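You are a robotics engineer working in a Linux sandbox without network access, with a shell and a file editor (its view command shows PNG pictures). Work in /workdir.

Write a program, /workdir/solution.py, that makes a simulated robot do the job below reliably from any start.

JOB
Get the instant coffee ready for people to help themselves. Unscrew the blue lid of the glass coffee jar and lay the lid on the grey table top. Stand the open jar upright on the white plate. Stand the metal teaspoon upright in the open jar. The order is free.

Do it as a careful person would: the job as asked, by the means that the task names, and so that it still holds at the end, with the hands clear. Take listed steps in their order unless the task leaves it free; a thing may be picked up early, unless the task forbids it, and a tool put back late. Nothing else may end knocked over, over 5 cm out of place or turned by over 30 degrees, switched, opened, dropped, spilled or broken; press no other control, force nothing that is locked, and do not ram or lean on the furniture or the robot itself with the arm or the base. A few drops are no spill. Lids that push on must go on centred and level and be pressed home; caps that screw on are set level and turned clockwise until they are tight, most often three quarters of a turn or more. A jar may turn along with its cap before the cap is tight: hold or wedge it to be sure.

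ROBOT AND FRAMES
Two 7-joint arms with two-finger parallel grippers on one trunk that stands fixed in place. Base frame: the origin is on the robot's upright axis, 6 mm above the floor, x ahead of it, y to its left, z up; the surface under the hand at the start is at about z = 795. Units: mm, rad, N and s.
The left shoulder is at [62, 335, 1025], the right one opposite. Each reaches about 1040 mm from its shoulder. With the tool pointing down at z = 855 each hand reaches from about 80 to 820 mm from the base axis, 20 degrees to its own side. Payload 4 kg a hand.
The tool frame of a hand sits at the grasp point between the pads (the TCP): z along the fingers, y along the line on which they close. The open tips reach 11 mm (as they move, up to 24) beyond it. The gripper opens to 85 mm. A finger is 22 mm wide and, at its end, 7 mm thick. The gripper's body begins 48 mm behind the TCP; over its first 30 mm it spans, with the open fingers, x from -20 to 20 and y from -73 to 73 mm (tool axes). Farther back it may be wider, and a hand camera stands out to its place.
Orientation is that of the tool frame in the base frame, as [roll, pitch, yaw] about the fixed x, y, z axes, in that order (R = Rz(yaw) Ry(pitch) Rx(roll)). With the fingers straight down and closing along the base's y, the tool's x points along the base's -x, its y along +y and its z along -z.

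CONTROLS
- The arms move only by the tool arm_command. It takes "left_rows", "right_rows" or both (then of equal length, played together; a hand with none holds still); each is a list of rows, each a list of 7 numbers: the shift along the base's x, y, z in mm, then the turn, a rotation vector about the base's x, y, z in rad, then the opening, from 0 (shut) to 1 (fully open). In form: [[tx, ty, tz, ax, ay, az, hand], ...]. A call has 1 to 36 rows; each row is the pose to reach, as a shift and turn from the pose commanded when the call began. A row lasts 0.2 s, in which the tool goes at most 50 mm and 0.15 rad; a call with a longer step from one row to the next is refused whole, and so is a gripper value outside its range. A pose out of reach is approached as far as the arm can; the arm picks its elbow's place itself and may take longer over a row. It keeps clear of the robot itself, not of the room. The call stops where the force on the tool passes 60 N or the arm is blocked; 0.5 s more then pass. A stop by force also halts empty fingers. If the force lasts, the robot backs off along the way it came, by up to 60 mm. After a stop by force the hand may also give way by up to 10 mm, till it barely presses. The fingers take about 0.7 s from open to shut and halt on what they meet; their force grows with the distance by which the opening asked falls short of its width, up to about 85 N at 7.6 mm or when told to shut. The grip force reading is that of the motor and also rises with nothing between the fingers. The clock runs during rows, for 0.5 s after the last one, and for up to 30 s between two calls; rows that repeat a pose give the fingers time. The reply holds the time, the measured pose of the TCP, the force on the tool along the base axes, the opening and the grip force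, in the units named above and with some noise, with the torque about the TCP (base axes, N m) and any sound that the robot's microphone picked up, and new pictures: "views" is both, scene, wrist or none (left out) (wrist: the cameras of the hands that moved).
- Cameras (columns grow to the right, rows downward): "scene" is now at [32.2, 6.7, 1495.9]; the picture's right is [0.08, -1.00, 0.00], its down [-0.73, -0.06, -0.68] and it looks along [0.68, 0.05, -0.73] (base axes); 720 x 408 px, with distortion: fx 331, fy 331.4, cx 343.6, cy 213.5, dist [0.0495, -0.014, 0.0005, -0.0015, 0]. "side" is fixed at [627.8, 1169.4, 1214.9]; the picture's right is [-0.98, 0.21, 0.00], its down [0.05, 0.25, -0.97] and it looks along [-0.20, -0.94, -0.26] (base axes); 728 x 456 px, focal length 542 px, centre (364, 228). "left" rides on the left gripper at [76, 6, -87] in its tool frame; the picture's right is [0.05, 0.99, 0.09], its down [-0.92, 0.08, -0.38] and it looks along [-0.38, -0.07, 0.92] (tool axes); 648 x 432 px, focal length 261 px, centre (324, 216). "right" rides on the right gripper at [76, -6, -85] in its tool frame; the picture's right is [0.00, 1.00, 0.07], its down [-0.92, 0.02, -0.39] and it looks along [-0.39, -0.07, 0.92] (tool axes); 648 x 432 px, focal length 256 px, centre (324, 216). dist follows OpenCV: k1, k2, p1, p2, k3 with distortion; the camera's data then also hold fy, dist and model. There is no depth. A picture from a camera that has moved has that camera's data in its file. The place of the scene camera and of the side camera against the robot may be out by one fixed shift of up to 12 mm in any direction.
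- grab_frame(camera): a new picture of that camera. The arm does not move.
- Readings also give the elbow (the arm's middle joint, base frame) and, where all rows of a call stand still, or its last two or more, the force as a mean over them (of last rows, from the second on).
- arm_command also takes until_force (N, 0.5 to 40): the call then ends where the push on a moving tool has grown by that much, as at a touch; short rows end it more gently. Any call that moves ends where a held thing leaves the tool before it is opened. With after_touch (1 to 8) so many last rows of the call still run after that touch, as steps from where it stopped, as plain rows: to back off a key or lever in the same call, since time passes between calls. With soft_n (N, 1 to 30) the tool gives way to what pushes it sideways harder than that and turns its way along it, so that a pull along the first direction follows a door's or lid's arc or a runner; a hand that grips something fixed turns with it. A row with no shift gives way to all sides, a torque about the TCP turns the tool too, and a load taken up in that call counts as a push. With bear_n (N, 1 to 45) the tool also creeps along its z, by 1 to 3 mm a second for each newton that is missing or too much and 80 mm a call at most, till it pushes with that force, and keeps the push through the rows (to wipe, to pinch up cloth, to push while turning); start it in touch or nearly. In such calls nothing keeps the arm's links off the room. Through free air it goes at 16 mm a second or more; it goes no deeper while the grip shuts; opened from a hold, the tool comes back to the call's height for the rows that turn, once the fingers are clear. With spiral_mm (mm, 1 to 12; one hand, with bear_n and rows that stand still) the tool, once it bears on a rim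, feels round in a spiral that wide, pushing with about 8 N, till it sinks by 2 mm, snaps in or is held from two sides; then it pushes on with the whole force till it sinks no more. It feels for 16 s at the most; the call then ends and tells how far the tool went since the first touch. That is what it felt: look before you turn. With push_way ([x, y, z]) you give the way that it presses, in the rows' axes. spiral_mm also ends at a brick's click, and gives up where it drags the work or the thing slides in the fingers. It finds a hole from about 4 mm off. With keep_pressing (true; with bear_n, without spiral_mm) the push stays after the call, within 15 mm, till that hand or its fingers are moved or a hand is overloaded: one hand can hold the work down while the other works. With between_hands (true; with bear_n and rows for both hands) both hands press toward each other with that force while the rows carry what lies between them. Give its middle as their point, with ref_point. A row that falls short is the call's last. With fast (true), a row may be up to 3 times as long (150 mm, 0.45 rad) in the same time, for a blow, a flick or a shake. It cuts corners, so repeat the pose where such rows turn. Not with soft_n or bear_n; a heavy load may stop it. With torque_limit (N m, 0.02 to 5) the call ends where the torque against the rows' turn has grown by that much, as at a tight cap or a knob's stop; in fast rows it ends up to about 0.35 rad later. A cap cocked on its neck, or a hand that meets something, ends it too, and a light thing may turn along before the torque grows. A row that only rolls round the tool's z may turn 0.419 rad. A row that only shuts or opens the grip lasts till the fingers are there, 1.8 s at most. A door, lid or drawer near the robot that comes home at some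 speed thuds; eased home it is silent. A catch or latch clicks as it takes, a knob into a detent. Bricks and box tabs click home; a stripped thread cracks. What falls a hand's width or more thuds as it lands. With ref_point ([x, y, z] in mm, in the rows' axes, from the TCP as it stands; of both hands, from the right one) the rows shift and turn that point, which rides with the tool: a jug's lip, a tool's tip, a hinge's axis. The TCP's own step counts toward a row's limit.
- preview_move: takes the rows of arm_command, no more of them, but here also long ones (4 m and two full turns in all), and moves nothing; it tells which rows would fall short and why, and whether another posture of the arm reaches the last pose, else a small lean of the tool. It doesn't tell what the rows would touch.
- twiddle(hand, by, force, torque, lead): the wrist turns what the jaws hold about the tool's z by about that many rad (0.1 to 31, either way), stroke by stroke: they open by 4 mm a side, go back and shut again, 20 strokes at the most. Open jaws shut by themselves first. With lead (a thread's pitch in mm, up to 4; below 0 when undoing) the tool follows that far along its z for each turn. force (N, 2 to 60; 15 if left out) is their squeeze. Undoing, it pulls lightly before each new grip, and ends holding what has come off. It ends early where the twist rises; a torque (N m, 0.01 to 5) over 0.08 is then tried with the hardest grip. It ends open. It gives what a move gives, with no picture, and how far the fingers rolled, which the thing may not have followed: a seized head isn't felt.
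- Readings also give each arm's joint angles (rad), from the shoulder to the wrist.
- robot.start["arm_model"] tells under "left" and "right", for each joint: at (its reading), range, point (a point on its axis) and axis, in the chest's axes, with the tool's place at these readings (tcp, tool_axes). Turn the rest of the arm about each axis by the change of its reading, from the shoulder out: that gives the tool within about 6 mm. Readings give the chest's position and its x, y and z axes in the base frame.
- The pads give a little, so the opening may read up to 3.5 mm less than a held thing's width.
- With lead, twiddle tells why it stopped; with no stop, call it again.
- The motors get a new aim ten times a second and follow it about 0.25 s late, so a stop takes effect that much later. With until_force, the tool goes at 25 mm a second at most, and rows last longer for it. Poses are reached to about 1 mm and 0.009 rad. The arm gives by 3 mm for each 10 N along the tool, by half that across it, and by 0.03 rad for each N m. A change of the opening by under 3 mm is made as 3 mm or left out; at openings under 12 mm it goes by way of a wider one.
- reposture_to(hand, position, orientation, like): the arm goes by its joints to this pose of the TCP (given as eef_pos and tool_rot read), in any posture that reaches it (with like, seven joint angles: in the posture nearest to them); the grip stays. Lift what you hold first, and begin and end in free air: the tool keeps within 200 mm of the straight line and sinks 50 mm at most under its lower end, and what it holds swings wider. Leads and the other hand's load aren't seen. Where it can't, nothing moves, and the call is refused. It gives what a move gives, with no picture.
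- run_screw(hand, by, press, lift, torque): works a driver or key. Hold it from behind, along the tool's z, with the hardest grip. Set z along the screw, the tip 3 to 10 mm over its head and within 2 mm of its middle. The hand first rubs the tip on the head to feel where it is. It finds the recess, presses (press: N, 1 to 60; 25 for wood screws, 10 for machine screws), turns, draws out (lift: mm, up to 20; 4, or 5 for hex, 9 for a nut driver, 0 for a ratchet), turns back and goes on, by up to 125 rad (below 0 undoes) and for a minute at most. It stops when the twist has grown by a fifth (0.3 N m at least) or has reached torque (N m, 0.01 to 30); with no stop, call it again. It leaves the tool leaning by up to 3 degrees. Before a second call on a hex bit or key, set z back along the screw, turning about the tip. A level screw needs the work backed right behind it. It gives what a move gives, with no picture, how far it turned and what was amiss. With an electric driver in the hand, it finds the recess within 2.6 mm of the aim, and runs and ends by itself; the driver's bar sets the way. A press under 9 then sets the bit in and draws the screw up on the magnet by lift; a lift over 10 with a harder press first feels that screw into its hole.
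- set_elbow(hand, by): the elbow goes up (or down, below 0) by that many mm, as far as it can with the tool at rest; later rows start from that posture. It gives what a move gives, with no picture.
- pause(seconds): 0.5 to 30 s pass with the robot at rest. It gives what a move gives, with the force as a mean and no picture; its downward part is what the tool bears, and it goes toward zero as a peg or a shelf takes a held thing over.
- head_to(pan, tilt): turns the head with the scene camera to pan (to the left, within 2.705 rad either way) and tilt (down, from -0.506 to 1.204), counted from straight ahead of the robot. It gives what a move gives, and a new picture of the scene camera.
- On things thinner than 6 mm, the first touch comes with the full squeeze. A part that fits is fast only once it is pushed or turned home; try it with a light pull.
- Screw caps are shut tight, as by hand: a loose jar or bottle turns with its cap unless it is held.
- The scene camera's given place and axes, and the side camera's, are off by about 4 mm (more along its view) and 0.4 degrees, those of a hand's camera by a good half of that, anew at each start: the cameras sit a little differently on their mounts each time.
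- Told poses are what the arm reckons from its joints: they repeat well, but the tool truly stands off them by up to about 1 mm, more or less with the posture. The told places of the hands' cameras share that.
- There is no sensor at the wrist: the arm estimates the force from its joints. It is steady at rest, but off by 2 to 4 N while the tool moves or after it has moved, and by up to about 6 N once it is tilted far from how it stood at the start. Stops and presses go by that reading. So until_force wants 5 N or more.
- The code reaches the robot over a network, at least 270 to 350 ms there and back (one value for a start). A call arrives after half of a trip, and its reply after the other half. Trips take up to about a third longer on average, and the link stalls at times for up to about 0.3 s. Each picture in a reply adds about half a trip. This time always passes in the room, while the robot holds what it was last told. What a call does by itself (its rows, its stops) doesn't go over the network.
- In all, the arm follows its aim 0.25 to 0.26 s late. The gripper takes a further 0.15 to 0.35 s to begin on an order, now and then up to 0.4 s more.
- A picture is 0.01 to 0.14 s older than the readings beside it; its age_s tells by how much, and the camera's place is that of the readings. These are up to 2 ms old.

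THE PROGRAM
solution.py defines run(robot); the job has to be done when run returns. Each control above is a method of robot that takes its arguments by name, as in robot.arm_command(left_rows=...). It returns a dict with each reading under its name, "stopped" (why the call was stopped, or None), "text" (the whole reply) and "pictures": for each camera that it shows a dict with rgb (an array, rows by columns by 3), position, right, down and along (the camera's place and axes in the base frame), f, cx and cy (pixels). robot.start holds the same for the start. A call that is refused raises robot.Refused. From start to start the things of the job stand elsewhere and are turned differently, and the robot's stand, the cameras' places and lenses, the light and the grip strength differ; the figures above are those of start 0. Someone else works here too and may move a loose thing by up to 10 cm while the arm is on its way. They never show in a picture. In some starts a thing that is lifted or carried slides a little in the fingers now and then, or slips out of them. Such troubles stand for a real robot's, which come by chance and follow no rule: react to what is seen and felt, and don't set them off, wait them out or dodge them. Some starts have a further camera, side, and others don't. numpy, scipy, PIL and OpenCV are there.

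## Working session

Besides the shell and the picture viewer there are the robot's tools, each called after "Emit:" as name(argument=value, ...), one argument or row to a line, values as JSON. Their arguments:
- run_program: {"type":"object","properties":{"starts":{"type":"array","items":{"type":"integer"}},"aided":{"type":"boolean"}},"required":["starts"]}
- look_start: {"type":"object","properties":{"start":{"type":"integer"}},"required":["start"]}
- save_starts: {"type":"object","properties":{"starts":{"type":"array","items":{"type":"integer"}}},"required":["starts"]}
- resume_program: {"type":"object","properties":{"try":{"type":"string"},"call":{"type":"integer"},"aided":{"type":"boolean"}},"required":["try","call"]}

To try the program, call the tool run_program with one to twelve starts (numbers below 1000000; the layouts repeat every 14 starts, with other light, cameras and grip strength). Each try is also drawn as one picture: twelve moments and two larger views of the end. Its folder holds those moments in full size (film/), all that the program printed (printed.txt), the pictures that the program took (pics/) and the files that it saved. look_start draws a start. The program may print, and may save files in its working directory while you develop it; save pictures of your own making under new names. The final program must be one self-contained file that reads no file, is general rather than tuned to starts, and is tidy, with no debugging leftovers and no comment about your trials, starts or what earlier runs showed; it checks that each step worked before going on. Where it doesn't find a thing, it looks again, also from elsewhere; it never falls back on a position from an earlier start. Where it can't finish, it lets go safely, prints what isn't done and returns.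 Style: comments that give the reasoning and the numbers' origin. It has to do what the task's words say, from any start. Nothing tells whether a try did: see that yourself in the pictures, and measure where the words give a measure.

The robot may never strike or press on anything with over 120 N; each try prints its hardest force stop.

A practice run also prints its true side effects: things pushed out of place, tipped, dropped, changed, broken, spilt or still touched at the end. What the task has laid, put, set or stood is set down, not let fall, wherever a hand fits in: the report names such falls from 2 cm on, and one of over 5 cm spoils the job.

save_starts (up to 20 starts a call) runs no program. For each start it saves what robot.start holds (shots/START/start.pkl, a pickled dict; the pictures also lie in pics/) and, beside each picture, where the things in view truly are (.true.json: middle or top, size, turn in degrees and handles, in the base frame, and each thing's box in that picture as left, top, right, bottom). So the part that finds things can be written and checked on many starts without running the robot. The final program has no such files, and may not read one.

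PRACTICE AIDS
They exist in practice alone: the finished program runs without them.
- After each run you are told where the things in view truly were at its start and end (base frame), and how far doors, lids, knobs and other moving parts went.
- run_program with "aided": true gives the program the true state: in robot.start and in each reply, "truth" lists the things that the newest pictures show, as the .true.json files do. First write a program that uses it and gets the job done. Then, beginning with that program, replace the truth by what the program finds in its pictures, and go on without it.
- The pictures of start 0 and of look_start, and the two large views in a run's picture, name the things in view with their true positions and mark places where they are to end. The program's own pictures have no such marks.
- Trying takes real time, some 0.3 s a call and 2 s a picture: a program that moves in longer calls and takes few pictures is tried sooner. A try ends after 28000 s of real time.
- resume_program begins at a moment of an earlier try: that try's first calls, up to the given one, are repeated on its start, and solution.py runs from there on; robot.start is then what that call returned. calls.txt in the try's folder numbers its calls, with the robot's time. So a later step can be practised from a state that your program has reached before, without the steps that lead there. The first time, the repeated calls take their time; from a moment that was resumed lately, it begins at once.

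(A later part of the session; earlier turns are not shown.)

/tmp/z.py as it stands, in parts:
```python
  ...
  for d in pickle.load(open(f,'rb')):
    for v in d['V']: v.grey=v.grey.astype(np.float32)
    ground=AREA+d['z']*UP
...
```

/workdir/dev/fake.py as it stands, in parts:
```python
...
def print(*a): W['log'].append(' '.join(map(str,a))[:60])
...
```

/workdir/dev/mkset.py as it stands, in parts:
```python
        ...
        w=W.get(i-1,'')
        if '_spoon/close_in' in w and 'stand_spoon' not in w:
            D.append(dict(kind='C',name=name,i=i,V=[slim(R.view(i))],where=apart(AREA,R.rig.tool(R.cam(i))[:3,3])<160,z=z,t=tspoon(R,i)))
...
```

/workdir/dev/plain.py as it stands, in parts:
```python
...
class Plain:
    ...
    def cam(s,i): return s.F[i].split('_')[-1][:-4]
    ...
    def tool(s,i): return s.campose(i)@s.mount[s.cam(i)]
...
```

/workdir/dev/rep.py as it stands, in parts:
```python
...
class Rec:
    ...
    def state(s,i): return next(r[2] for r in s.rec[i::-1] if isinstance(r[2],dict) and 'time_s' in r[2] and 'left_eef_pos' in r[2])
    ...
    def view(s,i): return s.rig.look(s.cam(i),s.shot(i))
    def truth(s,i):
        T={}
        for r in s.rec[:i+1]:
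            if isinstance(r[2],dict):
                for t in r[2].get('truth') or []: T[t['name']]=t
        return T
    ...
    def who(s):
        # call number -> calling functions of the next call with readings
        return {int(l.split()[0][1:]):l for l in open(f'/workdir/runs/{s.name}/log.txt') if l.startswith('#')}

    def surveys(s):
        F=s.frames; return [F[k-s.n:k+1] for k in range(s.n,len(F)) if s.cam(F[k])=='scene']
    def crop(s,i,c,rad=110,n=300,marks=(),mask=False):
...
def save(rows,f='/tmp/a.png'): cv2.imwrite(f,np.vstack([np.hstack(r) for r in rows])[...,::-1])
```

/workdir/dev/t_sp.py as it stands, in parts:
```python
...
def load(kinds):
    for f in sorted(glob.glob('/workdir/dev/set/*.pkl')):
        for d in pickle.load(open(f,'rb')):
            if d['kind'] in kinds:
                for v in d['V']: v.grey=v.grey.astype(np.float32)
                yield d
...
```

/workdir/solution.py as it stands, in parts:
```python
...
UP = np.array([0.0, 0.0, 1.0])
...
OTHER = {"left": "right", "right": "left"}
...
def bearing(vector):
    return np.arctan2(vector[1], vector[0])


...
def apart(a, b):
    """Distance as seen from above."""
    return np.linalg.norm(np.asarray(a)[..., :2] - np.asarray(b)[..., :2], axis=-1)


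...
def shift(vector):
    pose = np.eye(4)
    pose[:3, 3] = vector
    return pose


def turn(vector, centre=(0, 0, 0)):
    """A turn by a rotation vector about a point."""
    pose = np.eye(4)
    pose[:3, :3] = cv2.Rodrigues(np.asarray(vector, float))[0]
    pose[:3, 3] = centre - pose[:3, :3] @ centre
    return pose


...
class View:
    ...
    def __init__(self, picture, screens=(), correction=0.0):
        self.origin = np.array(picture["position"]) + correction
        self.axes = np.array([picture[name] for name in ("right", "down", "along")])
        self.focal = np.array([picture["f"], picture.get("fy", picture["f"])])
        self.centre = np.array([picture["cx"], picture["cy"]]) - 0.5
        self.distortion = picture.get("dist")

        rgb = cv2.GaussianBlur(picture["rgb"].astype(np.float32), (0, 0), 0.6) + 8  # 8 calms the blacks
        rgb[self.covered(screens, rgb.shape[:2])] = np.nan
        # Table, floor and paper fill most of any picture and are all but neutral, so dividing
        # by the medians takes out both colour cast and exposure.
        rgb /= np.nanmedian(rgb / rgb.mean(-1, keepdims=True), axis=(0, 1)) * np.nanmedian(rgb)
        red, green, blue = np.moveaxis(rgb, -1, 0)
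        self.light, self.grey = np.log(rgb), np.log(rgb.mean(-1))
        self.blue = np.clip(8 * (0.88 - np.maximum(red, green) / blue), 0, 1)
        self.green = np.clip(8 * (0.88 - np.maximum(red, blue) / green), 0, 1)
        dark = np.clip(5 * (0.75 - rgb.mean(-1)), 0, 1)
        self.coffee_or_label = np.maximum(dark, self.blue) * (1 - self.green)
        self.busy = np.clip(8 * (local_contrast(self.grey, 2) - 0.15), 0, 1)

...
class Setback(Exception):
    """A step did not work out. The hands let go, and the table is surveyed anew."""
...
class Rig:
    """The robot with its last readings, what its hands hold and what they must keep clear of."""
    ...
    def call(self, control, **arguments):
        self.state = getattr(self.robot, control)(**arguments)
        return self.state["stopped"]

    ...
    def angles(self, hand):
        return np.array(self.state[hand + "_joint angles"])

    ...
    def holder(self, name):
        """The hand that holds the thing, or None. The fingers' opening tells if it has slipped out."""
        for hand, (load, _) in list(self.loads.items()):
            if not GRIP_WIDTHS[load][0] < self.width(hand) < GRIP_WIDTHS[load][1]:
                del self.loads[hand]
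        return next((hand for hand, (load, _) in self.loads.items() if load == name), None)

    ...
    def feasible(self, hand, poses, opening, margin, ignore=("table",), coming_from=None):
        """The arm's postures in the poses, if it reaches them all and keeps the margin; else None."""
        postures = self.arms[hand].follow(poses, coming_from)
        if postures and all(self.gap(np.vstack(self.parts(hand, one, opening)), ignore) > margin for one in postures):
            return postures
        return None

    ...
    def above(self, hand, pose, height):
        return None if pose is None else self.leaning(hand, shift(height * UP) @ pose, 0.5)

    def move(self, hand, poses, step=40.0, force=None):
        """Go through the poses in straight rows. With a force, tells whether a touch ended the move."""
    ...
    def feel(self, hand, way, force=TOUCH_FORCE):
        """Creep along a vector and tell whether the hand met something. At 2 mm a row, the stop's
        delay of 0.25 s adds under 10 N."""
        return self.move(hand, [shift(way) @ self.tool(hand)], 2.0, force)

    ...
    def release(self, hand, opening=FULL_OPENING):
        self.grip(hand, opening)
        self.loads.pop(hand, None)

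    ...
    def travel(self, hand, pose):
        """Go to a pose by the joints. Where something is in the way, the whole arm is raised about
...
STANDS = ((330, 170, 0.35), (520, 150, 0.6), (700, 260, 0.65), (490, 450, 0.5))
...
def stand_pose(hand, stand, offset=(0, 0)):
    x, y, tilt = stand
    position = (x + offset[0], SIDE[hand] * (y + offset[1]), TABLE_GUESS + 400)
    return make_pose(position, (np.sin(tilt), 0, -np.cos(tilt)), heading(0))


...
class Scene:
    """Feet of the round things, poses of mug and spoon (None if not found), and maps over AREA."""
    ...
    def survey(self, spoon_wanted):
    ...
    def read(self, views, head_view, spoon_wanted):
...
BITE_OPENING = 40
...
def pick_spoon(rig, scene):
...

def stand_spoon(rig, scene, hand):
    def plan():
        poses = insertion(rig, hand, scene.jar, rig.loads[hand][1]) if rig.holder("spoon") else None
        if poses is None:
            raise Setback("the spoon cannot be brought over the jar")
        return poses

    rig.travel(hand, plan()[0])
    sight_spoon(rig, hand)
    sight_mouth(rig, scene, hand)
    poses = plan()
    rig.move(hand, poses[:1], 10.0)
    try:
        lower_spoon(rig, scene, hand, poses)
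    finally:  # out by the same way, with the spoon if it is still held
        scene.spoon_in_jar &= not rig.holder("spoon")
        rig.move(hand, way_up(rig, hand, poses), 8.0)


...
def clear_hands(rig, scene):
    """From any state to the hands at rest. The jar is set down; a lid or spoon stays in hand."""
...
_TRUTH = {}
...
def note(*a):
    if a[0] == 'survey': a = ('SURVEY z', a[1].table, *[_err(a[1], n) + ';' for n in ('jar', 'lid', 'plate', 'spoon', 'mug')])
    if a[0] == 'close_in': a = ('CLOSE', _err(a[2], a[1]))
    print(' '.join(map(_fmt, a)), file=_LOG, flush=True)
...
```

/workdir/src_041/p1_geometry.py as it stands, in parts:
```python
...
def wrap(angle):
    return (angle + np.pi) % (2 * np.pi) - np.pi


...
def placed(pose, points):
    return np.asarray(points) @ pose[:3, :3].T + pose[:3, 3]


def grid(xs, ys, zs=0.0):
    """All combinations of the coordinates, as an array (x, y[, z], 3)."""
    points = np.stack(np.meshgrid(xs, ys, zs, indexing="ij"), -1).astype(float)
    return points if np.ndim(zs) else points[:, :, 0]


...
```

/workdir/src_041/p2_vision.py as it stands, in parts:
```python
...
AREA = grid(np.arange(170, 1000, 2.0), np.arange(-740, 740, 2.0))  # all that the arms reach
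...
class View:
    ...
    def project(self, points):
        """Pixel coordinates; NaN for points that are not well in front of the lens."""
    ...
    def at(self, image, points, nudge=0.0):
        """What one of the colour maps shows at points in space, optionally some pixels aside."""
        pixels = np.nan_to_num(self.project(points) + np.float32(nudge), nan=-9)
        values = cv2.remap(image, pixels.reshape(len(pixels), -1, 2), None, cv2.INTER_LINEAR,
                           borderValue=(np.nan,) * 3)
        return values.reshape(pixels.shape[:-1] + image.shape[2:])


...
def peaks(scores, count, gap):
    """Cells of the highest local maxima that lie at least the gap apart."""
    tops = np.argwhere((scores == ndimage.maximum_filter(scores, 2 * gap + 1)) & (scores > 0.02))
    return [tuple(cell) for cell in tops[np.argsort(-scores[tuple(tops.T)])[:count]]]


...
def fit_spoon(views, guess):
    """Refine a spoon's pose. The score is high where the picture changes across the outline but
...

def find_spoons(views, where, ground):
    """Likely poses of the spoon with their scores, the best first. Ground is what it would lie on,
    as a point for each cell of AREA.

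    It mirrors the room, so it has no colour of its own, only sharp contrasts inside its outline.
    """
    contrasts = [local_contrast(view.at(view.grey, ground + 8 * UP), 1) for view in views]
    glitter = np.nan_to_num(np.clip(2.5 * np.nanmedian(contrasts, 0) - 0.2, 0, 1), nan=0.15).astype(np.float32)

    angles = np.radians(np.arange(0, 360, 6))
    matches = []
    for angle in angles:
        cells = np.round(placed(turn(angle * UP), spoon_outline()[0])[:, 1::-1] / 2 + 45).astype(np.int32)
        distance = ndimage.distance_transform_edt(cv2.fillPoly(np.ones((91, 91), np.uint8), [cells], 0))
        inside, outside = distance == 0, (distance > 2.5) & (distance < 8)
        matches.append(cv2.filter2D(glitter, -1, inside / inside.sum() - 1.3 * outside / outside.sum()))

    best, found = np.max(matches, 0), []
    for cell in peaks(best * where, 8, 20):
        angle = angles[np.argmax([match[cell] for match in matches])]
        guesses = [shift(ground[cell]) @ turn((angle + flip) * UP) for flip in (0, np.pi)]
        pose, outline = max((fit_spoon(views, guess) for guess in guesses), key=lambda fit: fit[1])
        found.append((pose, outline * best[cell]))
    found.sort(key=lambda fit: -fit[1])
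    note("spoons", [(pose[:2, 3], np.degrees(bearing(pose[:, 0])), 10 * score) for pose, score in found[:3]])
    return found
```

```bash
cd /workdir && ls runs/*/rec.pkl | wc -l; for d in runs/0{2,3,4}*; do if [ -f $d/rec.pkl ] && grep -q "TRUTH teaspoon" $d/log.txt 2>/dev/null; then echo -n "$(basename $d):$(grep -c '^CLOSE spoon' $d/log.txt) "; fi; done; echo; df -h /workdir | tail -1; sed -i "s/^    for v in d\['V'\]: v.grey/    if d['kind']=='H': continue\n&/" /tmp/z.py; time python /tmp/z.py 2>&1 | grep -v -i warn
```

```text
75
020_start35:1 020_start36:1 020_start37:3 020_start41:3 020_start42:2 020_start43:3 021_start21:3 021_start25:1 021_start29:3 021_start34:1 021_start35:3 021_start38:2 021_start40:1 021_start41:1 022_start29:8 023_start29:3 025_start29:1 031_start37:2 031_start41:1 031_start46:1 031_start47:6 031_start51:1 031_start55:2 040_start34:1 040_start38:2 040_start40:3 040_start46:1 040_start47:3 040_start55:2 
/dev/vda        252G  6.6G   75G   9% /
C t3:0/0/0 20:0/0/0 22:0/0/0 23:0/0/0 24:0/0/0 24:0/0/0 24:0/0/0 26:0/0/0 27:0/0/0 27:0/0/0 20:0/0/0 20:0/0/0 25:0/0/0 25:0/0/0 25:0/0/0 25:0/0/0 25:0/0/0 25:0/0/0 28:0/0/0 29:0/0/0 30:0/0/0 31:0/0/0 32:0/0/0 33:0/0/0
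S 20:1/1/1 20:1/1/1 20:-/24/35 25:2/2/2 25:2/2/2 28:2/2/2 28:-/16/25 29:2/2/2 29:-/-/- 30:1/1/1 30:-/-/- 31:2/2/2 31:-/-/2 32:1/1/1 32:-/-/- 33:1/1/1 33:-/-/-
real	0m40.204s
user	0m39.134s
sys	0m0.906s
```

```bash
cd /workdir && cat ed.py && cat > /tmp/e.py <<'E'
from ed import *
import re
p='src/p2_vision.py'; s=open(p).read()
old=s[s.index("    best, found = np.max(matches, 0), []"):]
new='''    best, fits, found = np.max(matches, 0), [], []
    for cell in peaks(best * where, 12, 7):  # a small gap, as bold print beside the spoon may match better
        angle = angles[np.argmax([match[cell] for match in matches])]
        guesses = [shift(ground[cell]) @ turn((angle + flip) * UP) for flip in (0, np.pi)]
        pose, outline = max((fit_spoon(views, guess) for guess in guesses), key=lambda fit: fit[1])
        fits.append((pose, outline * best[cell]))
    for pose, score in sorted(fits, key=lambda fit: -fit[1]):
        if all(apart(pose[:3, 3], better[:3, 3]) > 40 for better, _ in found):
            found.append((pose, score))
    note("spoons", [(pose[:2, 3], np.degrees(bearing(pose[:, 0])), 10 * score) for pose, score in found[:3]])
    return found
'''
open(p,'w').write(s.replace(old,new))
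E
PYTHONPATH=. python /tmp/e.py && cat > dev/exp_print.py <<'E'

# stress test: lay the spoon at random places on the papers, and fetch it by vision
def _real_run(robot):
    rig = Rig(robot); scene = Scene(rig); rig.call("head_to", pan=0.0, tilt=0.95)
    rng = np.random.default_rng(int(abs(robot.start['left_eef_pos'][0]) * 100))
    fails = 0
    for n in range(CYCLES):
        try:
            clear_hands(rig, scene)
            scene.survey(True); note("survey", scene); scene.begun = True
            t = np.array(_TRUTH['teaspoon']['centre']); rank = [k for k, s in enumerate(scene.spoons) if apart(s[:3, 3], t) < 20]
            print(f'{t[:2]} tilt {_TRUTH["teaspoon"].get("tilt")} rank {rank}', end=' ')
            pick_spoon(rig, scene); hand = rig.holder("spoon")
            if not hand: raise Setback("lost")
            print('GOT')
            ok = (scene.room < 1) & (scene.inside > 70) & (apart(AREA, rig.arms[hand].shoulder) < 700)
            for _, foot, radius, _ in rig.obstacles[1:]: ok &= apart(AREA, foot) > radius + 80
            for spot in rng.permutation(AREA[ok])[:200]:
                spoon = shift(spot + scene.table * UP) @ turn(rng.uniform(-3.1, 3.1) * UP)
                grip = spoon @ np.linalg.inv(rig.loads[hand][1])
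                over, near = rig.above(hand, grip, 90), shift(45 * UP) @ grip
                if rig.feasible(hand, [over, near, grip], BITE_OPENING, 15):
                    rig.travel(OTHER[hand], stand_pose(OTHER[hand], STANDS[-1]))
                    rig.travel(hand, over); rig.move(hand, [near]); rig.feel(hand, -60 * UP)
                    rig.release(hand, BITE_OPENING); rig.move(hand, [near, over], 20.0)
                    break
        except (Setback, robot.Refused) as setback:
            print("Setback:", setback)
CYCLES = 9
E
./mk.sh && cat dev/exp_print.py >> solution.py
```

```text
def sub(p,*pairs):
    s=open('/workdir/'+p).read()
    for a,b in zip(pairs[::2],pairs[1::2]):
        assert s.count(a)==1,(s.count(a),a); s=s.replace(a,b)
    open('/workdir/'+p,'w').write(s)
def block(p,a,b,new):
    s=open('/workdir/'+p).read(); i=s.index(a); j=s.index(b,i+1) if b else len(s)
    open('/workdir/'+p,'w').write(s[:i]+new+s[j:])
```

Emit:
run_program(
  starts=[82,33,44,49],
  aided=true,
)

```text
start 82: the program ran to its end; ended at 707 s after 295 calls; force stops 0; side effects: none; picture: runs/044_start82/film.png
truly, at the start (base frame, mm): coffee jar middle [724.0, -82.0, 877.0], turned -116.0 degrees; sorting table top top [610.0, -96.0, 796.0], turned -97.0 degrees; side plate middle [804.0, 267.0, 806.0], turned 74.0 degrees; teaspoon middle [770.0, -281.0, 803.0], turned 128.0 degrees; requisition form middle [507.0, 47.0, 796.0], its own corners [[391.0, 180.0, 796.0], [349.0, -32.0, 796.0], [623.0, -85.0, 796.0], [665.0, 127.0, 796.0]], 100% lying open; original contract middle [508.0, -266.0, 798.0], turned -118.0 degrees; circular middle [540.0, 315.0, 796.0], its own corners [[408.0, 433.0, 796.0], [393.0, 217.0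, 796.0], [672.0, 198.0, 796.0], [687.0, 413.0, 796.0]], 100% lying open
truly, at the end (base frame, mm): coffee jar middle [724.0, -82.0, 877.0], turned -116.0 degrees; sorting table top top [610.0, -96.0, 796.0], turned -97.0 degrees; side plate middle [804.0, 267.0, 806.0], turned 74.0 degrees; teaspoon middle [510.0, 116.0, 803.0], turned 15.0 degrees; requisition form middle [503.0, 51.0, 796.0], its own corners [[396.0, 190.0, 796.0], [341.0, -19.0, 796.0], [611.0, -89.0, 796.0], [666.0, 120.0, 796.0]], 100% lying open; circular middle [539.0, 313.0, 796.0], its own corners [[405.0, 427.0, 796.0], [394.0, 211.0, 796.0], [673.0, 198.0, 796.0], [683.0, 414.0, 796.0]], 100% lying open; lid middle [724.0, -82.0, 950.0], turned -72.0 degrees; original contract middle [508.0, -266.0, 798.0], turned -118.0 degrees; blank paper block middle [418.0, -545.0, 811.0], turned -98.0 degrees; mug middle [713.0, -593.0, 843.0], turned -46.0 degrees
[ 770. -281.] tilt 0 rank [0] GOT
[ 432. -133.] tilt 2 rank [0] Setback: lost
[ 447. -163.] tilt 0 rank [0] GOT
[625.  70.] tilt 1 rank [0] Setback: stopped in row 5 (left hand): the held thing left the tool; the commanded pose is now the measured one
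[629.  70.] tilt 18 rank [0] GOT
[573. 222.] tilt 18 rank [0] GOT
Setback: stopped in row 8 (left hand): the held thing left the tool; the commanded pose is now the measured one
[477. 266.] tilt 9 rank [0] GOT
[463. 248.] tilt 13 rank [0] Setback: stopped in row 6 (left hand): the held thing left the tool; the commanded pose is now the measured one
[479. 243.] tilt 3 rank [0] GOT
Setback: stopped in row 4 (left hand): the held thing left the tool; the commanded pose is now the measured one
calls 295 real 1516 cpu 115

start 33: the program ran to its end; ended at 835 s after 287 calls; force stops 0; side effects: none; picture: runs/044_start33/film.png
truly, at the start (base frame, mm): coffee jar middle [436.0, 226.0, 881.0], turned 20.0 degrees; sorting table top top [597.0, -17.0, 799.0], turned 87.0 degrees; side plate middle [430.0, -225.0, 809.0], turned 99.0 degrees; teaspoon middle [413.0, 70.0, 806.0], turned 104.0 degrees; lid middle [436.0, 226.0, 954.0], turned 108.0 degrees; mug middle [433.0, 394.0, 847.0], turned 81.0 degrees
truly, at the end (base frame, mm): coffee jar middle [436.0, 226.0, 881.0], turned 20.0 degrees; sorting table top top [597.0, -17.0, 799.0], turned 87.0 degrees; side plate middle [430.0, -225.0, 809.0], turned 99.0 degrees; teaspoon middle [578.0, 190.0, 810.0], turned -93.0 degrees; blank paper block middle [741.0, 469.0, 814.0], turned 87.0 degrees; mug middle [433.0, 394.0, 847.0], turned 81.0 degrees; lid middle [436.0, 226.0, 954.0], turned 108.0 degrees; original contract middle [698.0, 204.0, 801.0], turned 96.0 degrees; circular middle [697.0, -422.0, 800.0], its own corners [[837.0, -530.0, 799.0], [836.0, -314.0, 800.0], [557.0, -315.0, 799.0], [558.0, -531.0, 799.0]], 100% lying open
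[413.  70.] tilt 0 rank [0] GOT
[725. 153.] tilt 0 rank [0] GOT
[576. 191.] tilt 5 rank [2] Setback: the spoon is not where it was
Setback: the spoon is not where it was
Setback: the spoon is not where it was
Setback: the fingers missed the spoon
[577. 191.] tilt 5 rank [2] Setback: the spoon is not where it was
Setback: the spoon is not where it was
Setback: the spoon is not where it was
Setback: the fingers missed the spoon
[578. 190.] tilt 13 rank [1] Setback: the spoon is not where it was
Setback: the spoon is not where it was
Setback: the spoon is not where it was
Setback: the spoon is not where it was
Setback: the spoon was not picked up
[578. 190.] tilt 13 rank [1] Setback: the spoon is not where it was
Setback: the spoon is not where it was
Setback: the spoon is not where it was
Setback: the spoon is not where it was
Setback: the spoon was not picked up
[578. 190.] tilt 13 rank [1] Setback: the spoon is not where it was
Setback: the spoon is not where it was
Setback: the spoon is not where it was
Setback: the spoon is not where it was
Setback: the spoon was not picked up
[578. 190.] tilt 13 rank [1] Setback: the spoon is not where it was
Setback: the spoon is not where it was
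Setback: the spoon is not where it was
Setback: the spoon is not where it was
Setback: the spoon was not picked up
[578. 190.] tilt 13 rank [1] Setback: the spoon is not where it was
Setback: the spoon is not where it was
Setback: the spoon is not where it was
Setback: the spoon is not where it was
Setback: the spoon was not picked up
calls 287 real 1695 cpu 166

start 44: the program ran to its end; ended at 816 s after 318 calls; force stops 0; side effects: none; picture: runs/044_start44/film.png
truly, at the start (base frame, mm): coffee jar middle [643.0, 52.0, 889.0], turned -67.0 degrees; sorting table top top [502.0, -31.0, 808.0], turned -96.0 degrees; side plate middle [709.0, 257.0, 818.0], turned 179.0 degrees; teaspoon middle [728.0, -281.0, 815.0], turned 107.0 degrees; lid middle [643.0, 52.0, 961.0], turned -67.0 degrees; original contract middle [384.0, -181.0, 810.0], turned -106.0 degrees; requisition form middle [397.0, 111.0, 808.0], its own corners [[279.0, 242.0, 808.0], [241.0, 30.0, 808.0], [515.0, -20.0, 808.0], [554.0, 193.0, 808.0]], 100% lying open; circular middle [426.0, 380.0, 808.0], its own corners [[293.0, 495.0, 808.0], [281.0, 280.0, 808.0], [560.0, 264.0, 808.0], [572.0, 480.0, 808.0]], 100% lying open
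truly, at the end (base frame, mm): coffee jar middle [643.0, 52.0, 889.0], turned -67.0 degrees; sorting table top top [502.0, -31.0, 808.0], turned -96.0 degrees; side plate middle [709.0, 257.0, 818.0], turned 179.0 degrees; teaspoon middle [450.0, 365.0, 815.0], turned -10.0 degrees; circular middle [441.0, 372.0, 808.0], its own corners [[312.0, 493.0, 808.0], [292.0, 278.0, 808.0], [569.0, 251.0, 808.0], [590.0, 466.0, 808.0]], 100% lying open; requisition form middle [396.0, 111.0, 808.0], its own corners [[280.0, 244.0, 808.0], [238.0, 32.0, 808.0], [512.0, -22.0, 808.0], [553.0, 190.0, 808.0]], 100% lying open; lid middle [643.0, 52.0, 961.0], turned -67.0 degrees; mug middle [643.0, -465.0, 855.0], turned -37.0 degrees; blank paper block middle [335.0, -474.0, 823.0], turned -101.0 degrees
[ 728. -281.] tilt 0 rank [0] GOT
[500. 147.] tilt 5 rank [0] GOT
[515. 408.] tilt 4 rank [0] Setback: the spoon is not where it was
Setback: the spoon is not where it was
GOT
[353. 136.] tilt 13 rank [0] GOT
[418. 350.] tilt 13 rank [0] GOT
[418. 133.] tilt 13 rank [0] GOT
[369. 337.] tilt 17 rank [0] GOT
[517.  24.] tilt 13 rank [0] GOT
[479. 316.] tilt 18 rank [0] GOT
calls 318 real 1786 cpu 124

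start 49: the program ran to its end; ended at 807 s after 288 calls; force stops 0; side effects: none; picture: runs/044_start49/film.png
truly, at the start (base frame, mm): coffee jar middle [638.0, -32.0, 882.0], turned -80.0 degrees; sorting table top top [543.0, -26.0, 800.0], turned -89.0 degrees; side plate middle [746.0, 177.0, 810.0], turned 36.0 degrees; teaspoon middle [661.0, -301.0, 807.0], turned 8.0 degrees; lid middle [638.0, -32.0, 954.0], turned -39.0 degrees; requisition form middle [421.0, 102.0, 800.0], its own corners [[288.0, 217.0, 800.0], [276.0, 2.0, 800.0], [555.0, -13.0, 800.0], [566.0, 203.0, 800.0]], 100% lying open; original contract middle [427.0, -230.0, 802.0], turned -87.0 degrees
truly, at the end (base frame, mm): coffee jar middle [638.0, -32.0, 882.0], turned -80.0 degrees; sorting table top top [543.0, -26.0, 800.0], turned -89.0 degrees; side plate middle [746.0, 177.0, 810.0], turned 36.0 degrees; teaspoon middle [687.0, -391.0, 807.0], turned 10.0 degrees; original contract middle [427.0, -230.0, 802.0], turned -87.0 degrees; lid middle [638.0, -32.0, 954.0], turned -39.0 degrees; blank paper block middle [426.0, -491.0, 815.0], turned -98.0 degrees; requisition form middle [421.0, 102.0, 800.0], its own corners [[288.0, 217.0, 800.0], [276.0, 2.0, 800.0], [555.0, -13.0, 800.0], [566.0, 203.0, 800.0]], 100% lying open; mug middle [712.0, -493.0, 848.0], turned -148.0 degrees
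[ 661. -301.] tilt 0 rank [1] Setback: the spoon is not where it was
Setback: the fingers missed the spoon
[ 687. -391.] tilt 18 rank [] Setback: the spoon is not where it was
Setback: the spoon is not where it was
Setback: the spoon is not where it was
Setback: the spoon is not where it was
Setback: the spoon was not picked up
[ 687. -391.] tilt 18 rank [] Setback: the spoon is not where it was
Setback: the spoon is not where it was
Setback: the spoon is not where it was
Setback: the spoon is not where it was
Setback: the spoon was not picked up
[ 687. -391.] tilt 18 rank [] Setback: the spoon is not where it was
Setback: the spoon is not where it was
Setback: the spoon is not where it was
Setback: the spoon is not where it was
Setback: the spoon was not picked up
[ 687. -391.] tilt 18 rank [] Setback: the spoon is not where it was
Setback: the spoon is not where it was
Setback: the spoon is not where it was
Setback: the spoon is not where it was
Setback: the spoon was not picked up
[ 687. -391.] tilt 18 rank [] Setback: the spoon is not where it was
Setback: the spoon is not where it was
Setback: the spoon is not where it was
Setback: the spoon is not where it was
Setback: the spoon was not picked up
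[ 687. -391.] tilt 18 rank [] Setback: the spoon is not where it was
Setback: the spoon is not where it was
Setback: the spoon is not where it was
Setback: the spoon is not where it was
Setback: the spoon was not picked up
[ 687. -391.] tilt 18 rank [] Setback: the spoon is not where it was
Setback: the spoon is not where it was
Setback: the spoon is not where it was
Setback: the spoon is not where it was
Setback: the spoon was not picked up
[ 687. -391.] tilt 18 rank [] Setback: the spoon is not where it was
Setback: the spoon is not where it was
Setback: the spoon is not where it was
Setback: the spoon is not where it was
Setback: the spoon was not picked up
calls 288 real 1629 cpu 175
```

```bash
cd /workdir && grep -E "^(spoons|CLOSE|   TRUTH)" runs/044_start49/log.txt | cut -c1-200 | head -12; echo; grep -E "^(spoons|CLOSE|   TRUTH)" runs/044_start33/log.txt | cut -c1-200 | grep -v TRUTH | sed -n 7,22p; cat > /tmp/y.py <<'E'
exec(open('/workdir/dev/rep.py').read())
rows=[]
for name,k in (('044_start49',1),('044_start33',2)):
    R=Rec(name); S=R.surveys(); c=np.array(R.truth(S[k][-1])['teaspoon']['centre'])
    ims=[R.crop(i,c,130,300,mask=True) for i in S[k][:-1] if np.all(np.abs(R.view(i).project(c)-(324,216))<(324,216))]
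    rows.append((ims+[ims[0]*0]*5)[:5])
save(rows)
E
python /tmp/y.py 2>&1 | grep -v -i warn
```

```text
spoons (([515.6 381.8] 89.20 0.57) ([ 660.4 -301.5] 7.79 0.45) ([ 549.8 -602.5] -107.01 0.40))
spoons (([514.3 385.9] -81.14 0.31) ([504.8 458.9] 95.20 0.23) ([542.5 288.6] 104.51 0.08))
spoons (([ 659.8 -302.2] 8.15 1.39) ([ 752.8 -290. ] -172.84 0.30) ([ 574.2 -263.5] 88.21 0.18))
CLOSE spoon [ 659.8 -302.2  797. ] err [-1.2 -1.2 -3. ] dyaw 0
   TRUTH teaspoon (687.00 -391.00 807.00) 10.00 18
spoons (([515.6 381.8] 88.84 0.56) ([ 549.1 -605.4] -106.66 0.38) ([ 525.  -227.5] 88.84 0.32))
spoons (([515.3 383.8] -80.06 0.31) ([504.8 458.9] 95.20 0.21) ([535.6 295.7] 103.79 0.11))
spoons (([ 561.7 -515. ] -97.43 0.24) ([ 568.  -474.7] 80.06 0.23) ([ 548.9 -599.2] -97.34 0.23))
spoons (([ 540.9 -227.5] 95.28 0.33) ([ 569.5 -258.8] -90.36 0.27) ([ 528.9 -134. ] -93.22 0.10))
spoons (([ 464.4 -604.6] -10.93 0.27) ([ 325.  -555.4] -28.84 0.01) ([ 520.4 -593.6] -78.27 0.01))
spoons (([515.7 382.6] 89.20 0.56) ([ 524.9 -219. ] -82.84 0.40) ([ 549.2 -603.1] -106.30 0.40))
spoons (([514.9 369.4] 90.63 0.29) ([505.5 453.7] 94.84 0.23) ([534.5 295.5] 102.72 0.10))

spoons (([ 598.4 -429. ] -96.09 0.50) ([605.1 504. ] 91.07 0.39) ([563.5 192.2] -76.57 0.31))
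spoons (([643.6  84.1] 5.28 0.35) ([556.9 178.9] -82.30 0.34) ([567.4 101.8] 83.28 0.19))
spoons (([ 596.5 -414.8] 96.09 0.29) ([ 582.9 -473. ] 88.21 0.23) ([ 603.1 -345.4] -96.63 0.18))
spoons (([600.1 511. ] -91.43 0.29) ([636.5 580.9] 63.94 0.28) ([597. 438.] -91.07 0.27))
spoons (([558.  192.5] -80.86 0.56) ([568.9  97.8] 84.27 0.36) ([637.4  87.1] -177.22 0.34))
CLOSE spoon [558.  192.5 799.2] err [-18.    1.5  -2.8] dyaw 12
spoons (([ 599.1 -405. ] -96.45 0.57) ([604.8 504.8] 91.43 0.38) ([563.1 190.6] -76.57 0.32))
spoons (([644.1  83.9] -172.93 0.34) ([557.3 179. ] -82.30 0.34) ([596.3 194.7] -91.16 0.27))
spoons (([ 595.4 -416.2] -89.64 0.36) ([ 575.7 -328.3] -80.15 0.12) ([ 687.5 -438.2] -98.86 0.11))
spoons (([606.2 515.5] -94.66 0.31) ([603.  454.2] -94.66 0.28) ([631.1 582.5] 58.21 0.25))
spoons (([557.9 183.6] -81.58 0.57) ([568.9  98.5] 84.27 0.38) ([635.2  86.4] -176.51 0.35))
CLOSE spoon [557.9 183.6 799.2] err [-19.1  -7.4  -2.8] dyaw 12
spoons (([ 596.9 -426. ] -94.30 0.54) ([582.5 189.5] -95.01 0.50) ([604.8 506. ] 91.43 0.37))
spoons (([555.5 185.3] -83.37 0.42) ([628.6  82.3] -172.93 0.34) ([595.6 203.2] -90.72 0.30))
spoons (([ 598.4 -437.2] -92.51 0.33) ([ 603.  -346.2] -96.99 0.19) ([ 582.5 -495.5] 80.42 0.17))
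spoons (([556.2 189.7] -83.73 0.43) ([640.4  87.4] -176.51 0.32) ([567. 101.] 77.73 0.23))
```

View /tmp/a.png

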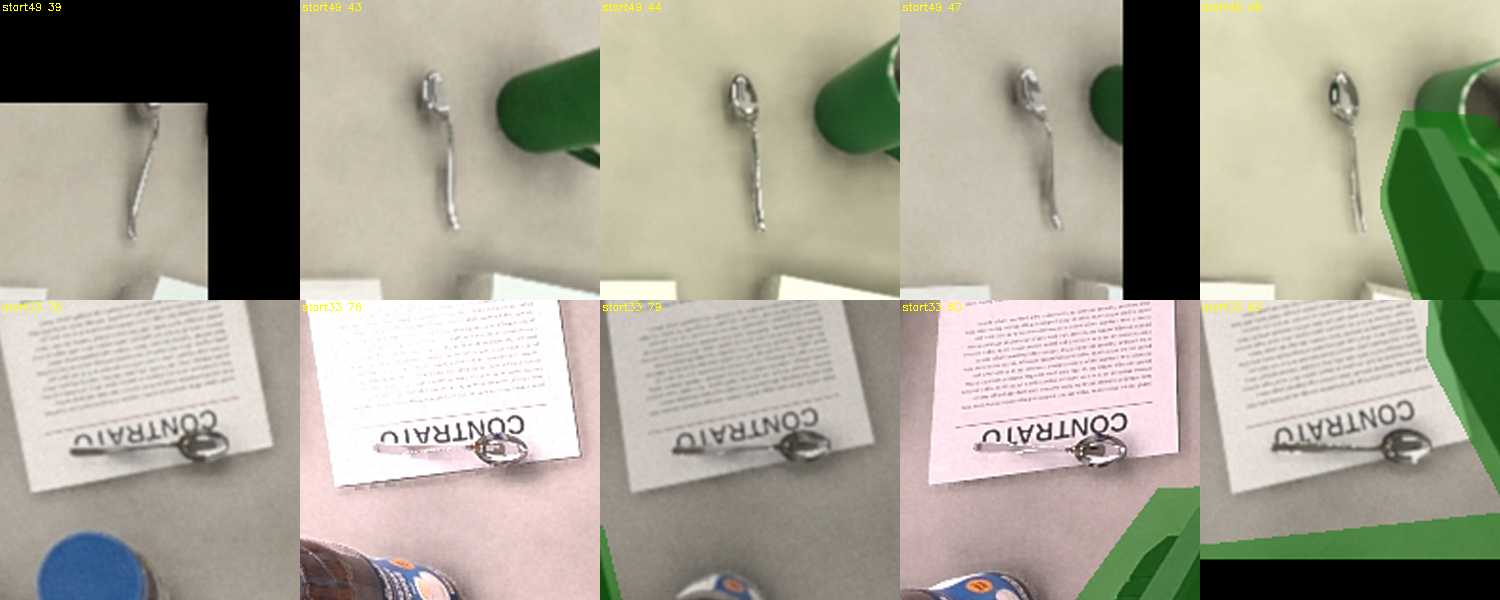

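```bash
cd /workdir && cp dev/final_041.py solution.py && cat > dev/mkset2.py <<'E'
exec(open('/workdir/dev/plain.py').read())
def note(*a): pass
def slim(v):
    for k in ('light','blue','green','coffee_or_label','busy'): delattr(v,k)
    v.grey=v.grey.astype(np.float16); return v
def tspoon(R,i):
    t=R.truth(i).get('teaspoon'); return t and (np.array(t['centre']),np.radians(t['yaw']),t['tilt'])
os.makedirs('/workdir/dev/set2',exist_ok=True)
for name in sys.argv[1:]:
  if os.path.exists(f'/workdir/dev/set2/{name}.pkl'): continue
  try:
    R=Rec(name); W=R.who(); D=[]; sc=Scene(None); seen=[]
    if R.n!=8 or not tspoon(R,len(R.rec)-1): continue
    for S in R.surveys():
        i=S[-1]; t=tspoon(R,i)
        if not t or t[0][2]>850 or any(apart(t[0],c)<8 for c in seen): continue
        seen.append(t[0]); V=[R.view(k) for k in S]; H=V.pop(); sc.read(V,H,False); sc.begun=True
        D.append(dict(kind='S',name=name,i=i,V=[slim(v) for v in V],where=sc.inside>10,z=sc.table,t=t,room=sc.room.astype(np.float16),g=sc.ground[...,2].astype(np.float32)))
    seen=[]
    for i in R.frames:
        w=W.get(i-1,''); t=tspoon(R,i); c=R.rig.state=R.state(i)
        if '_spoon/close_in' in w and 'stand_spoon' not in w:
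            c=R.rig.tool(R.cam(i))[:3,3]
            if any(apart(c,a)<20 and (apart(t[0],b)<8 or apart(t[0],c)>200) for a,b in seen): continue
            seen.append((c,t[0]))
            D.append(dict(kind='C' if apart(t[0],c)<130 else 'F',name=name,i=i,V=[slim(R.view(i))],where=(apart(AREA,c)<135)&(sc.inside>0),z=sc.table,t=t,c=c))
    pickle.dump(D,open(f'/workdir/dev/set2/{name}.pkl','wb'))
  except Exception as e: print(name,'ERR',repr(e))
E
L=$(ls -d runs/0{17,18,19,2,3,4}*/rec.pkl | cut -d/ -f2); echo $L | wc -w
(python dev/mkset2.py $(echo "$L" | awk 'NR%2') 2>&1 | grep ERR &  python dev/mkset2.py $(echo "$L" | awk 'NR%2==0') 2>&1 | grep ERR; wait); ls dev/set2 | wc -l; ls runs/042_start82 runs/042_start82/film | head -30; ls shots | tr '\n' ' '
```

```text
67
030_start51 ERR ValueError("'scene' is not in list")
033_start55 ERR ValueError("'scene' is not in list")
035_start55 ERR ValueError("'scene' is not in list")
037_start55 ERR ValueError("'scene' is not in list")
039_start55 ERR ValueError("'scene' is not in list")
029_start51 ERR ValueError("'scene' is not in list")
032_start55 ERR ValueError("'scene' is not in list")
034_start55 ERR ValueError("'scene' is not in list")
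036_start55 ERR ValueError("'scene' is not in list")
038_start55 ERR ValueError("'scene' is not in list")
57
runs/042_start82:
calls.txt
film
film.png
pics
printed.txt
solution.py

runs/042_start82/film:
00_0s.png
01_37s.png
02_90s.png
03_134s.png
04_229s.png
05_318s.png
06_425s.png
07_561s.png
08_733s.png
09_835s.png
10_945s.png
11_1021s.png
0 1 10 11 12 13 14 15 16 17 18 19 2 3 4 5 6 7 8 9 
```

Emit:
save_starts(
  starts=[56,57,58,59,60,61,62,63,64,65,66,67,68,69,70,71,72,73,74,75],
)

```text
shots/56: start.pkl, pics/000_scene.true.json, pics/000_right.true.json, pics/000_left.true.json, pics/000_side.true.json
shots/57: start.pkl, pics/000_scene.true.json, pics/000_right.true.json, pics/000_left.true.json, pics/000_side.true.json
shots/58: start.pkl, pics/000_scene.true.json, pics/000_right.true.json, pics/000_left.true.json, pics/000_side.true.json
shots/59: start.pkl, pics/000_scene.true.json, pics/000_right.true.json, pics/000_left.true.json, pics/000_side.true.json
shots/60: start.pkl, pics/000_scene.true.json, pics/000_right.true.json, pics/000_left.true.json, pics/000_side.true.json
shots/61: start.pkl, pics/000_scene.true.json, pics/000_right.true.json, pics/000_left.true.json, pics/000_side.true.json
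shots/62: start.pkl, pics/000_scene.true.json, pics/000_right.true.json, pics/000_left.true.json, pics/000_side.true.json
shots/63: start.pkl, pics/000_scene.true.json, pics/000_right.true.json, pics/000_left.true.json, pics/000_side.true.json
shots/64: start.pkl, pics/000_scene.true.json, pics/000_right.true.json, pics/000_left.true.json, pics/000_side.true.json
shots/65: start.pkl, pics/000_scene.true.json, pics/000_right.true.json, pics/000_left.true.json, pics/000_side.true.json
shots/66: start.pkl, pics/000_scene.true.json, pics/000_right.true.json, pics/000_left.true.json, pics/000_side.true.json
shots/67: start.pkl, pics/000_scene.true.json, pics/000_right.true.json, pics/000_left.true.json, pics/000_side.true.json
shots/68: start.pkl, pics/000_scene.true.json, pics/000_right.true.json, pics/000_left.true.json, pics/000_side.true.json
shots/69: start.pkl, pics/000_scene.true.json, pics/000_right.true.json, pics/000_left.true.json, pics/000_side.true.json
shots/70: start.pkl, pics/000_scene.true.json, pics/000_right.true.json, pics/000_left.true.json, pics/000_side.true.json
shots/71: start.pkl, pics/000_scene.true.json, pics/000_right.true.json, pics/000_left.true.json, pics/000_side.true.json
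shots/72: start.pkl, pics/000_scene.true.json, pics/000_right.true.json, pics/000_left.true.json, pics/000_side.true.json
shots/73: start.pkl, pics/000_scene.true.json, pics/000_right.true.json, pics/000_left.true.json, pics/000_side.true.json
shots/74: start.pkl, pics/000_scene.true.json, pics/000_right.true.json, pics/000_left.true.json, pics/000_side.true.json
shots/75: start.pkl, pics/000_scene.true.json, pics/000_right.true.json, pics/000_left.true.json, pics/000_side.true.json
```

Emit:
save_starts(
  starts=[45,48,50,52,53,54,78,80,81],
)

```text
shots/45: start.pkl, pics/000_scene.true.json, pics/000_right.true.json, pics/000_left.true.json, pics/000_side.true.json
shots/48: start.pkl, pics/000_scene.true.json, pics/000_right.true.json, pics/000_left.true.json, pics/000_side.true.json
shots/50: start.pkl, pics/000_scene.true.json, pics/000_right.true.json, pics/000_left.true.json, pics/000_side.true.json
shots/52: start.pkl, pics/000_scene.true.json, pics/000_right.true.json, pics/000_left.true.json, pics/000_side.true.json
shots/53: start.pkl, pics/000_scene.true.json, pics/000_right.true.json, pics/000_left.true.json, pics/000_side.true.json
shots/54: start.pkl, pics/000_scene.true.json, pics/000_right.true.json, pics/000_left.true.json, pics/000_side.true.json
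shots/78: start.pkl, pics/000_scene.true.json, pics/000_right.true.json, pics/000_left.true.json, pics/000_side.true.json
shots/80: start.pkl, pics/000_scene.true.json, pics/000_right.true.json, pics/000_left.true.json, pics/000_side.true.json
shots/81: start.pkl, pics/000_scene.true.json, pics/000_right.true.json, pics/000_left.true.json, pics/000_side.true.json
```

```bash
cd /workdir && ls shots/56/pics; python -c "
import json;d=json.load(open('shots/56/pics/000_scene.true.json'));print(str(d)[:700])"; ls -d runs/02[678]*
```

```text
000_left.json
000_left.png
000_left.true.json
000_right.json
000_right.png
000_right.true.json
000_scene.json
000_scene.png
000_scene.true.json
000_side.json
000_side.png
000_side.true.json
{'time_s': 0.0, 'things': [{'name': 'coffee jar', 'centre': [738.0, 64.0, 876.0], 'size': [80.0, 80.0, 163.0], 'yaw': -178.0, 'tilt': 0, 'foot_top_z': [794.0, 957.0], 'box': [333, 115, 362, 161]}, {'name': 'sorting table top', 'top': [524.0, 60.0, 795.0], 'size': [1160.0, 560.0], 'yaw': -85.0}, {'name': 'side plate', 'centre': [694.0, 361.0, 804.0], 'size': [200.0, 197.0, 20.0], 'yaw': 163.0, 'tilt': 0, 'foot_top_z': [794.0, 814.0], 'box': [205, 129, 279, 178]}, {'name': 'teaspoon', 'centre': [661.0, -61.0, 802.0], 'size': [140.0, 29.0, 14.0], 'yaw': 92.0, 'tilt': 0, 'foot_top_z': [794.0, 809.0], 'handles': [[662.0, -81.0, 801.0]], 'box': [365, 167, 415, 175]}, {'name': 'requisition form', '
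runs/026_start44
runs/026_start45
runs/026_start46
runs/026_start47
runs/026_start48
runs/026_start49
runs/026_start50
runs/026_start51
runs/026_start52
runs/026_start53
runs/026_start54
runs/026_start55
runs/027_start51
runs/028_start51
```

```bash
cd /workdir && cat > dev/mkset3.py <<'E'
exec(open('/workdir/dev/mkset2.py').read().split("for name in sys")[0])
for name in sys.argv[1:]:
    n=name.split('start')[1]
    t=next((t for f in glob.glob(f'/workdir/shots/{n}/pics/*.true.json') for t in json.load(open(f))['things'] if t['name']=='teaspoon'),None)
    if not t: continue
    t=(np.array(t['centre']),np.radians(t['yaw']),t['tilt'])
    R=Plain(name); sc=Scene(None); V,H=R.survey(0); sc.read(V,H,False)
    D=[dict(kind='S',name=name,i=0,V=[slim(v) for v in V],where=sc.inside>10,z=sc.table,t=t,room=sc.room.astype(np.float16),g=sc.ground[...,2].astype(np.float32))]
    pickle.dump(D,open(f'/workdir/dev/set2/{name}.pkl','wb'))
E
L=$(ls -d runs/0{26,41,42}* | cut -d/ -f2)
(python dev/mkset3.py $(echo "$L" | awk 'NR%2') 2>&1 | grep -i error &  python dev/mkset3.py $(echo "$L" | awk 'NR%2==0') 2>&1 | grep -i error; wait); ls dev/set2 | wc -l
cat > dev/t_s2.py <<'E'
import os; os.environ['OMP_NUM_THREADS']='1'; os.environ['OPENBLAS_NUM_THREADS']='1'
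exec(open('/workdir/dev/rep.py').read())
cv2.setNumThreads(1)
from multiprocessing import Pool
def note(*a): pass
def index():
    if os.path.exists('/workdir/dev/set2.idx'): return pickle.load(open('/workdir/dev/set2.idx','rb'))
    I=[];seen=set()
    for f in sorted(glob.glob('/workdir/dev/set2/*.pkl'),reverse=True):
        for k,d in enumerate(pickle.load(open(f,'rb'))):
            key=(d['kind'],d['name'].split('start')[1],*np.round((d['c'] if d['kind']=='F' else d['t'][0])[:2]/20))
            if key not in seen:
                seen.add(key); g=f'/workdir/dev/set2/one/{len(I)}.pk'; os.makedirs(os.path.dirname(g),exist_ok=True); pickle.dump(d,open(g,'wb')); I.append((d['kind'],g))
    pickle.dump(I,open('/workdir/dev/set2.idx','wb')); return I
def get(g):
    if isinstance(g,int): g=f'/workdir/dev/set2/one/{g}.pk'
    d=pickle.load(open(g,'rb')); d['id']=int(os.path.basename(g)[:-3])
    for v in d['V']: v.grey=v.grey.astype(np.float32)
    d['ground']=AREA+(d['g'][...,None] if 'g' in d else d['z'])*UP; d['n']=d['name'].split('start')[1]
    return d
def judge(d,F):
    c,yaw,tilt=d['t']; k=next((k for k,f in enumerate(F) if apart(f[0][:3,3],c)<15),None); fa=max([f[1] for f in F if apart(f[0][:3,3],c)>=15],default=0)
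    if k is None: return dict(id=d['id'],n=d['n'],rank=99,s=0,f=fa,e=np.full(3,np.nan))
    e=turn(-yaw*UP)[:3,:3]@(F[k][0][:3,3]-c); e[2]=np.degrees(wrap(bearing(F[k][0][:,0])-yaw))
    return dict(id=d['id'],n=d['n'],rank=k,s=F[k][1],f=fa,e=e)
def pmap(fn,kinds):
    with Pool(2) as p: return p.map(fn,[g for k,g in index() if k in kinds],1)
def report(J,worst=12):
    J=sorted(J,key=lambda j:j['s']/max(j['f'],1e-3)); print('n',len(J),'rank0',sum(j['rank']==0 for j in J),'rank<4',sum(j['rank']<4 for j in J),'flips',sum(abs(j['e'][2])>90 for j in J),'err95',np.nanquantile(np.abs([j['e'] for j in J]),.95,axis=0),'maxfalse %.0f'%(1000*max(j['f'] for j in J)))
    print('  ',' '.join(f"#{j['id']}/{j['n']} r{j['rank']} {1000*j['s']:.0f}/{1000*j['f']:.0f};" for j in J[:worst]))
E
cat > /tmp/z.py <<'E'
exec(open('/workdir/dev/t_s2.py').read())
s=open('/workdir/src_041/p2_vision.py').read(); exec(s[s.index('def find_spoons'):])
def f(g): d=get(g); return judge(d,find_spoons(d['V'],d['where'],d['ground']))
for k in 'SCF': report(pmap(f,k),20 if k!='F' else 0)
E
time python /tmp/z.py 2>&1 | grep -v -i warn
```

```text
86
n 105 rank0 95 rank<4 101 flips 0 err95 [3.3 3.  1.8] maxfalse 84
   #26/44 r99 0/56; #45/33 r99 0/50; #152/21 r99 0/45; #17/49 r4 32/56; #128/37 r2 36/60; #16/49 r1 45/57; #110/47 r1 53/59; #120/54 r1 52/53; #186/39 r1 48/49; #137/38 r1 59/60; #94/40 r0 64/63; #201/28 r0 53/48; #151/21 r0 52/47; #81/55 r0 76/67; #85/47 r0 70/61; #78/58 r0 70/61; #76/60 r0 75/63; #31/44 r0 100/84; #86/47 r0 76/62; #32/44 r0 83/67;
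n 75 rank0 70 rank<4 70 flips 0 err95 [4.6 1.6 3.3] maxfalse 77
   #34/44 r99 0/77; #35/44 r99 0/25; #48/33 r99 0/35; #53/82 r99 0/22; #155/21 r99 0/30; #189/39 r0 48/35; #131/37 r0 56/32; #42/44 r0 77/37; #164/42 r0 64/27; #173/37 r0 107/41; #181/41 r0 128/48; #40/44 r0 74/26; #38/44 r0 88/30; #184/40 r0 95/32; #41/44 r0 123/39; #119/37 r0 102/32; #14/82 r0 104/32; #46/33 r0 91/28; #169/41 r0 121/36; #185/40 r0 76/22;
n 27 rank0 0 rank<4 0 flips 0 err95 [nan nan nan] maxfalse 54
   
real	4m34.648s
user	8m51.131s
sys	0m8.274s
```

```bash
cd /workdir && cat >> dev/t_s2.py <<'E'
def rect(d,pose,z=8,res=1.0,n=4):
    P=placed(pose,grid(np.arange(-90,90,res),np.arange(-36,36,res),[z]).reshape(-1,3)).reshape(int(180/res),-1,3)
    L=[v.at(v.grey,P) for v in d['V']]; L=sorted(L,key=lambda a:np.isnan(a).mean())[:n]; L+=[L[0]*np.nan]*(n-len(L))
    return np.repeat(np.hstack([np.pad(np.nan_to_num(np.clip(np.exp(a)*170,0,255)),((0,3),(0,1))) for a in L]+[np.zeros((len(P)+3,6))]).astype(np.uint8)[...,None],3,2)
def tpose(d): return shift((*d['t'][0][:2],d['z']))@turn(d['t'][1]*UP)
E
cat > /tmp/y.py <<'E'
exec(open('/workdir/dev/t_s2.py').read())
ims=[]
for k in (26,45,152,17,128,16,110,120,186,137,94,201,151,81,85):
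    d=get(k); im=rect(d,tpose(d),res=.8); cv2.putText(im,str(k),(2,12),0,.4,(255,0,0)); ims.append(im)
ims.append(ims[0]*0); save([ims[i:i+4] for i in range(0,16,4)])
E
python /tmp/y.py 2>&1 | grep -v -i warn
```

```text
(no output)
```

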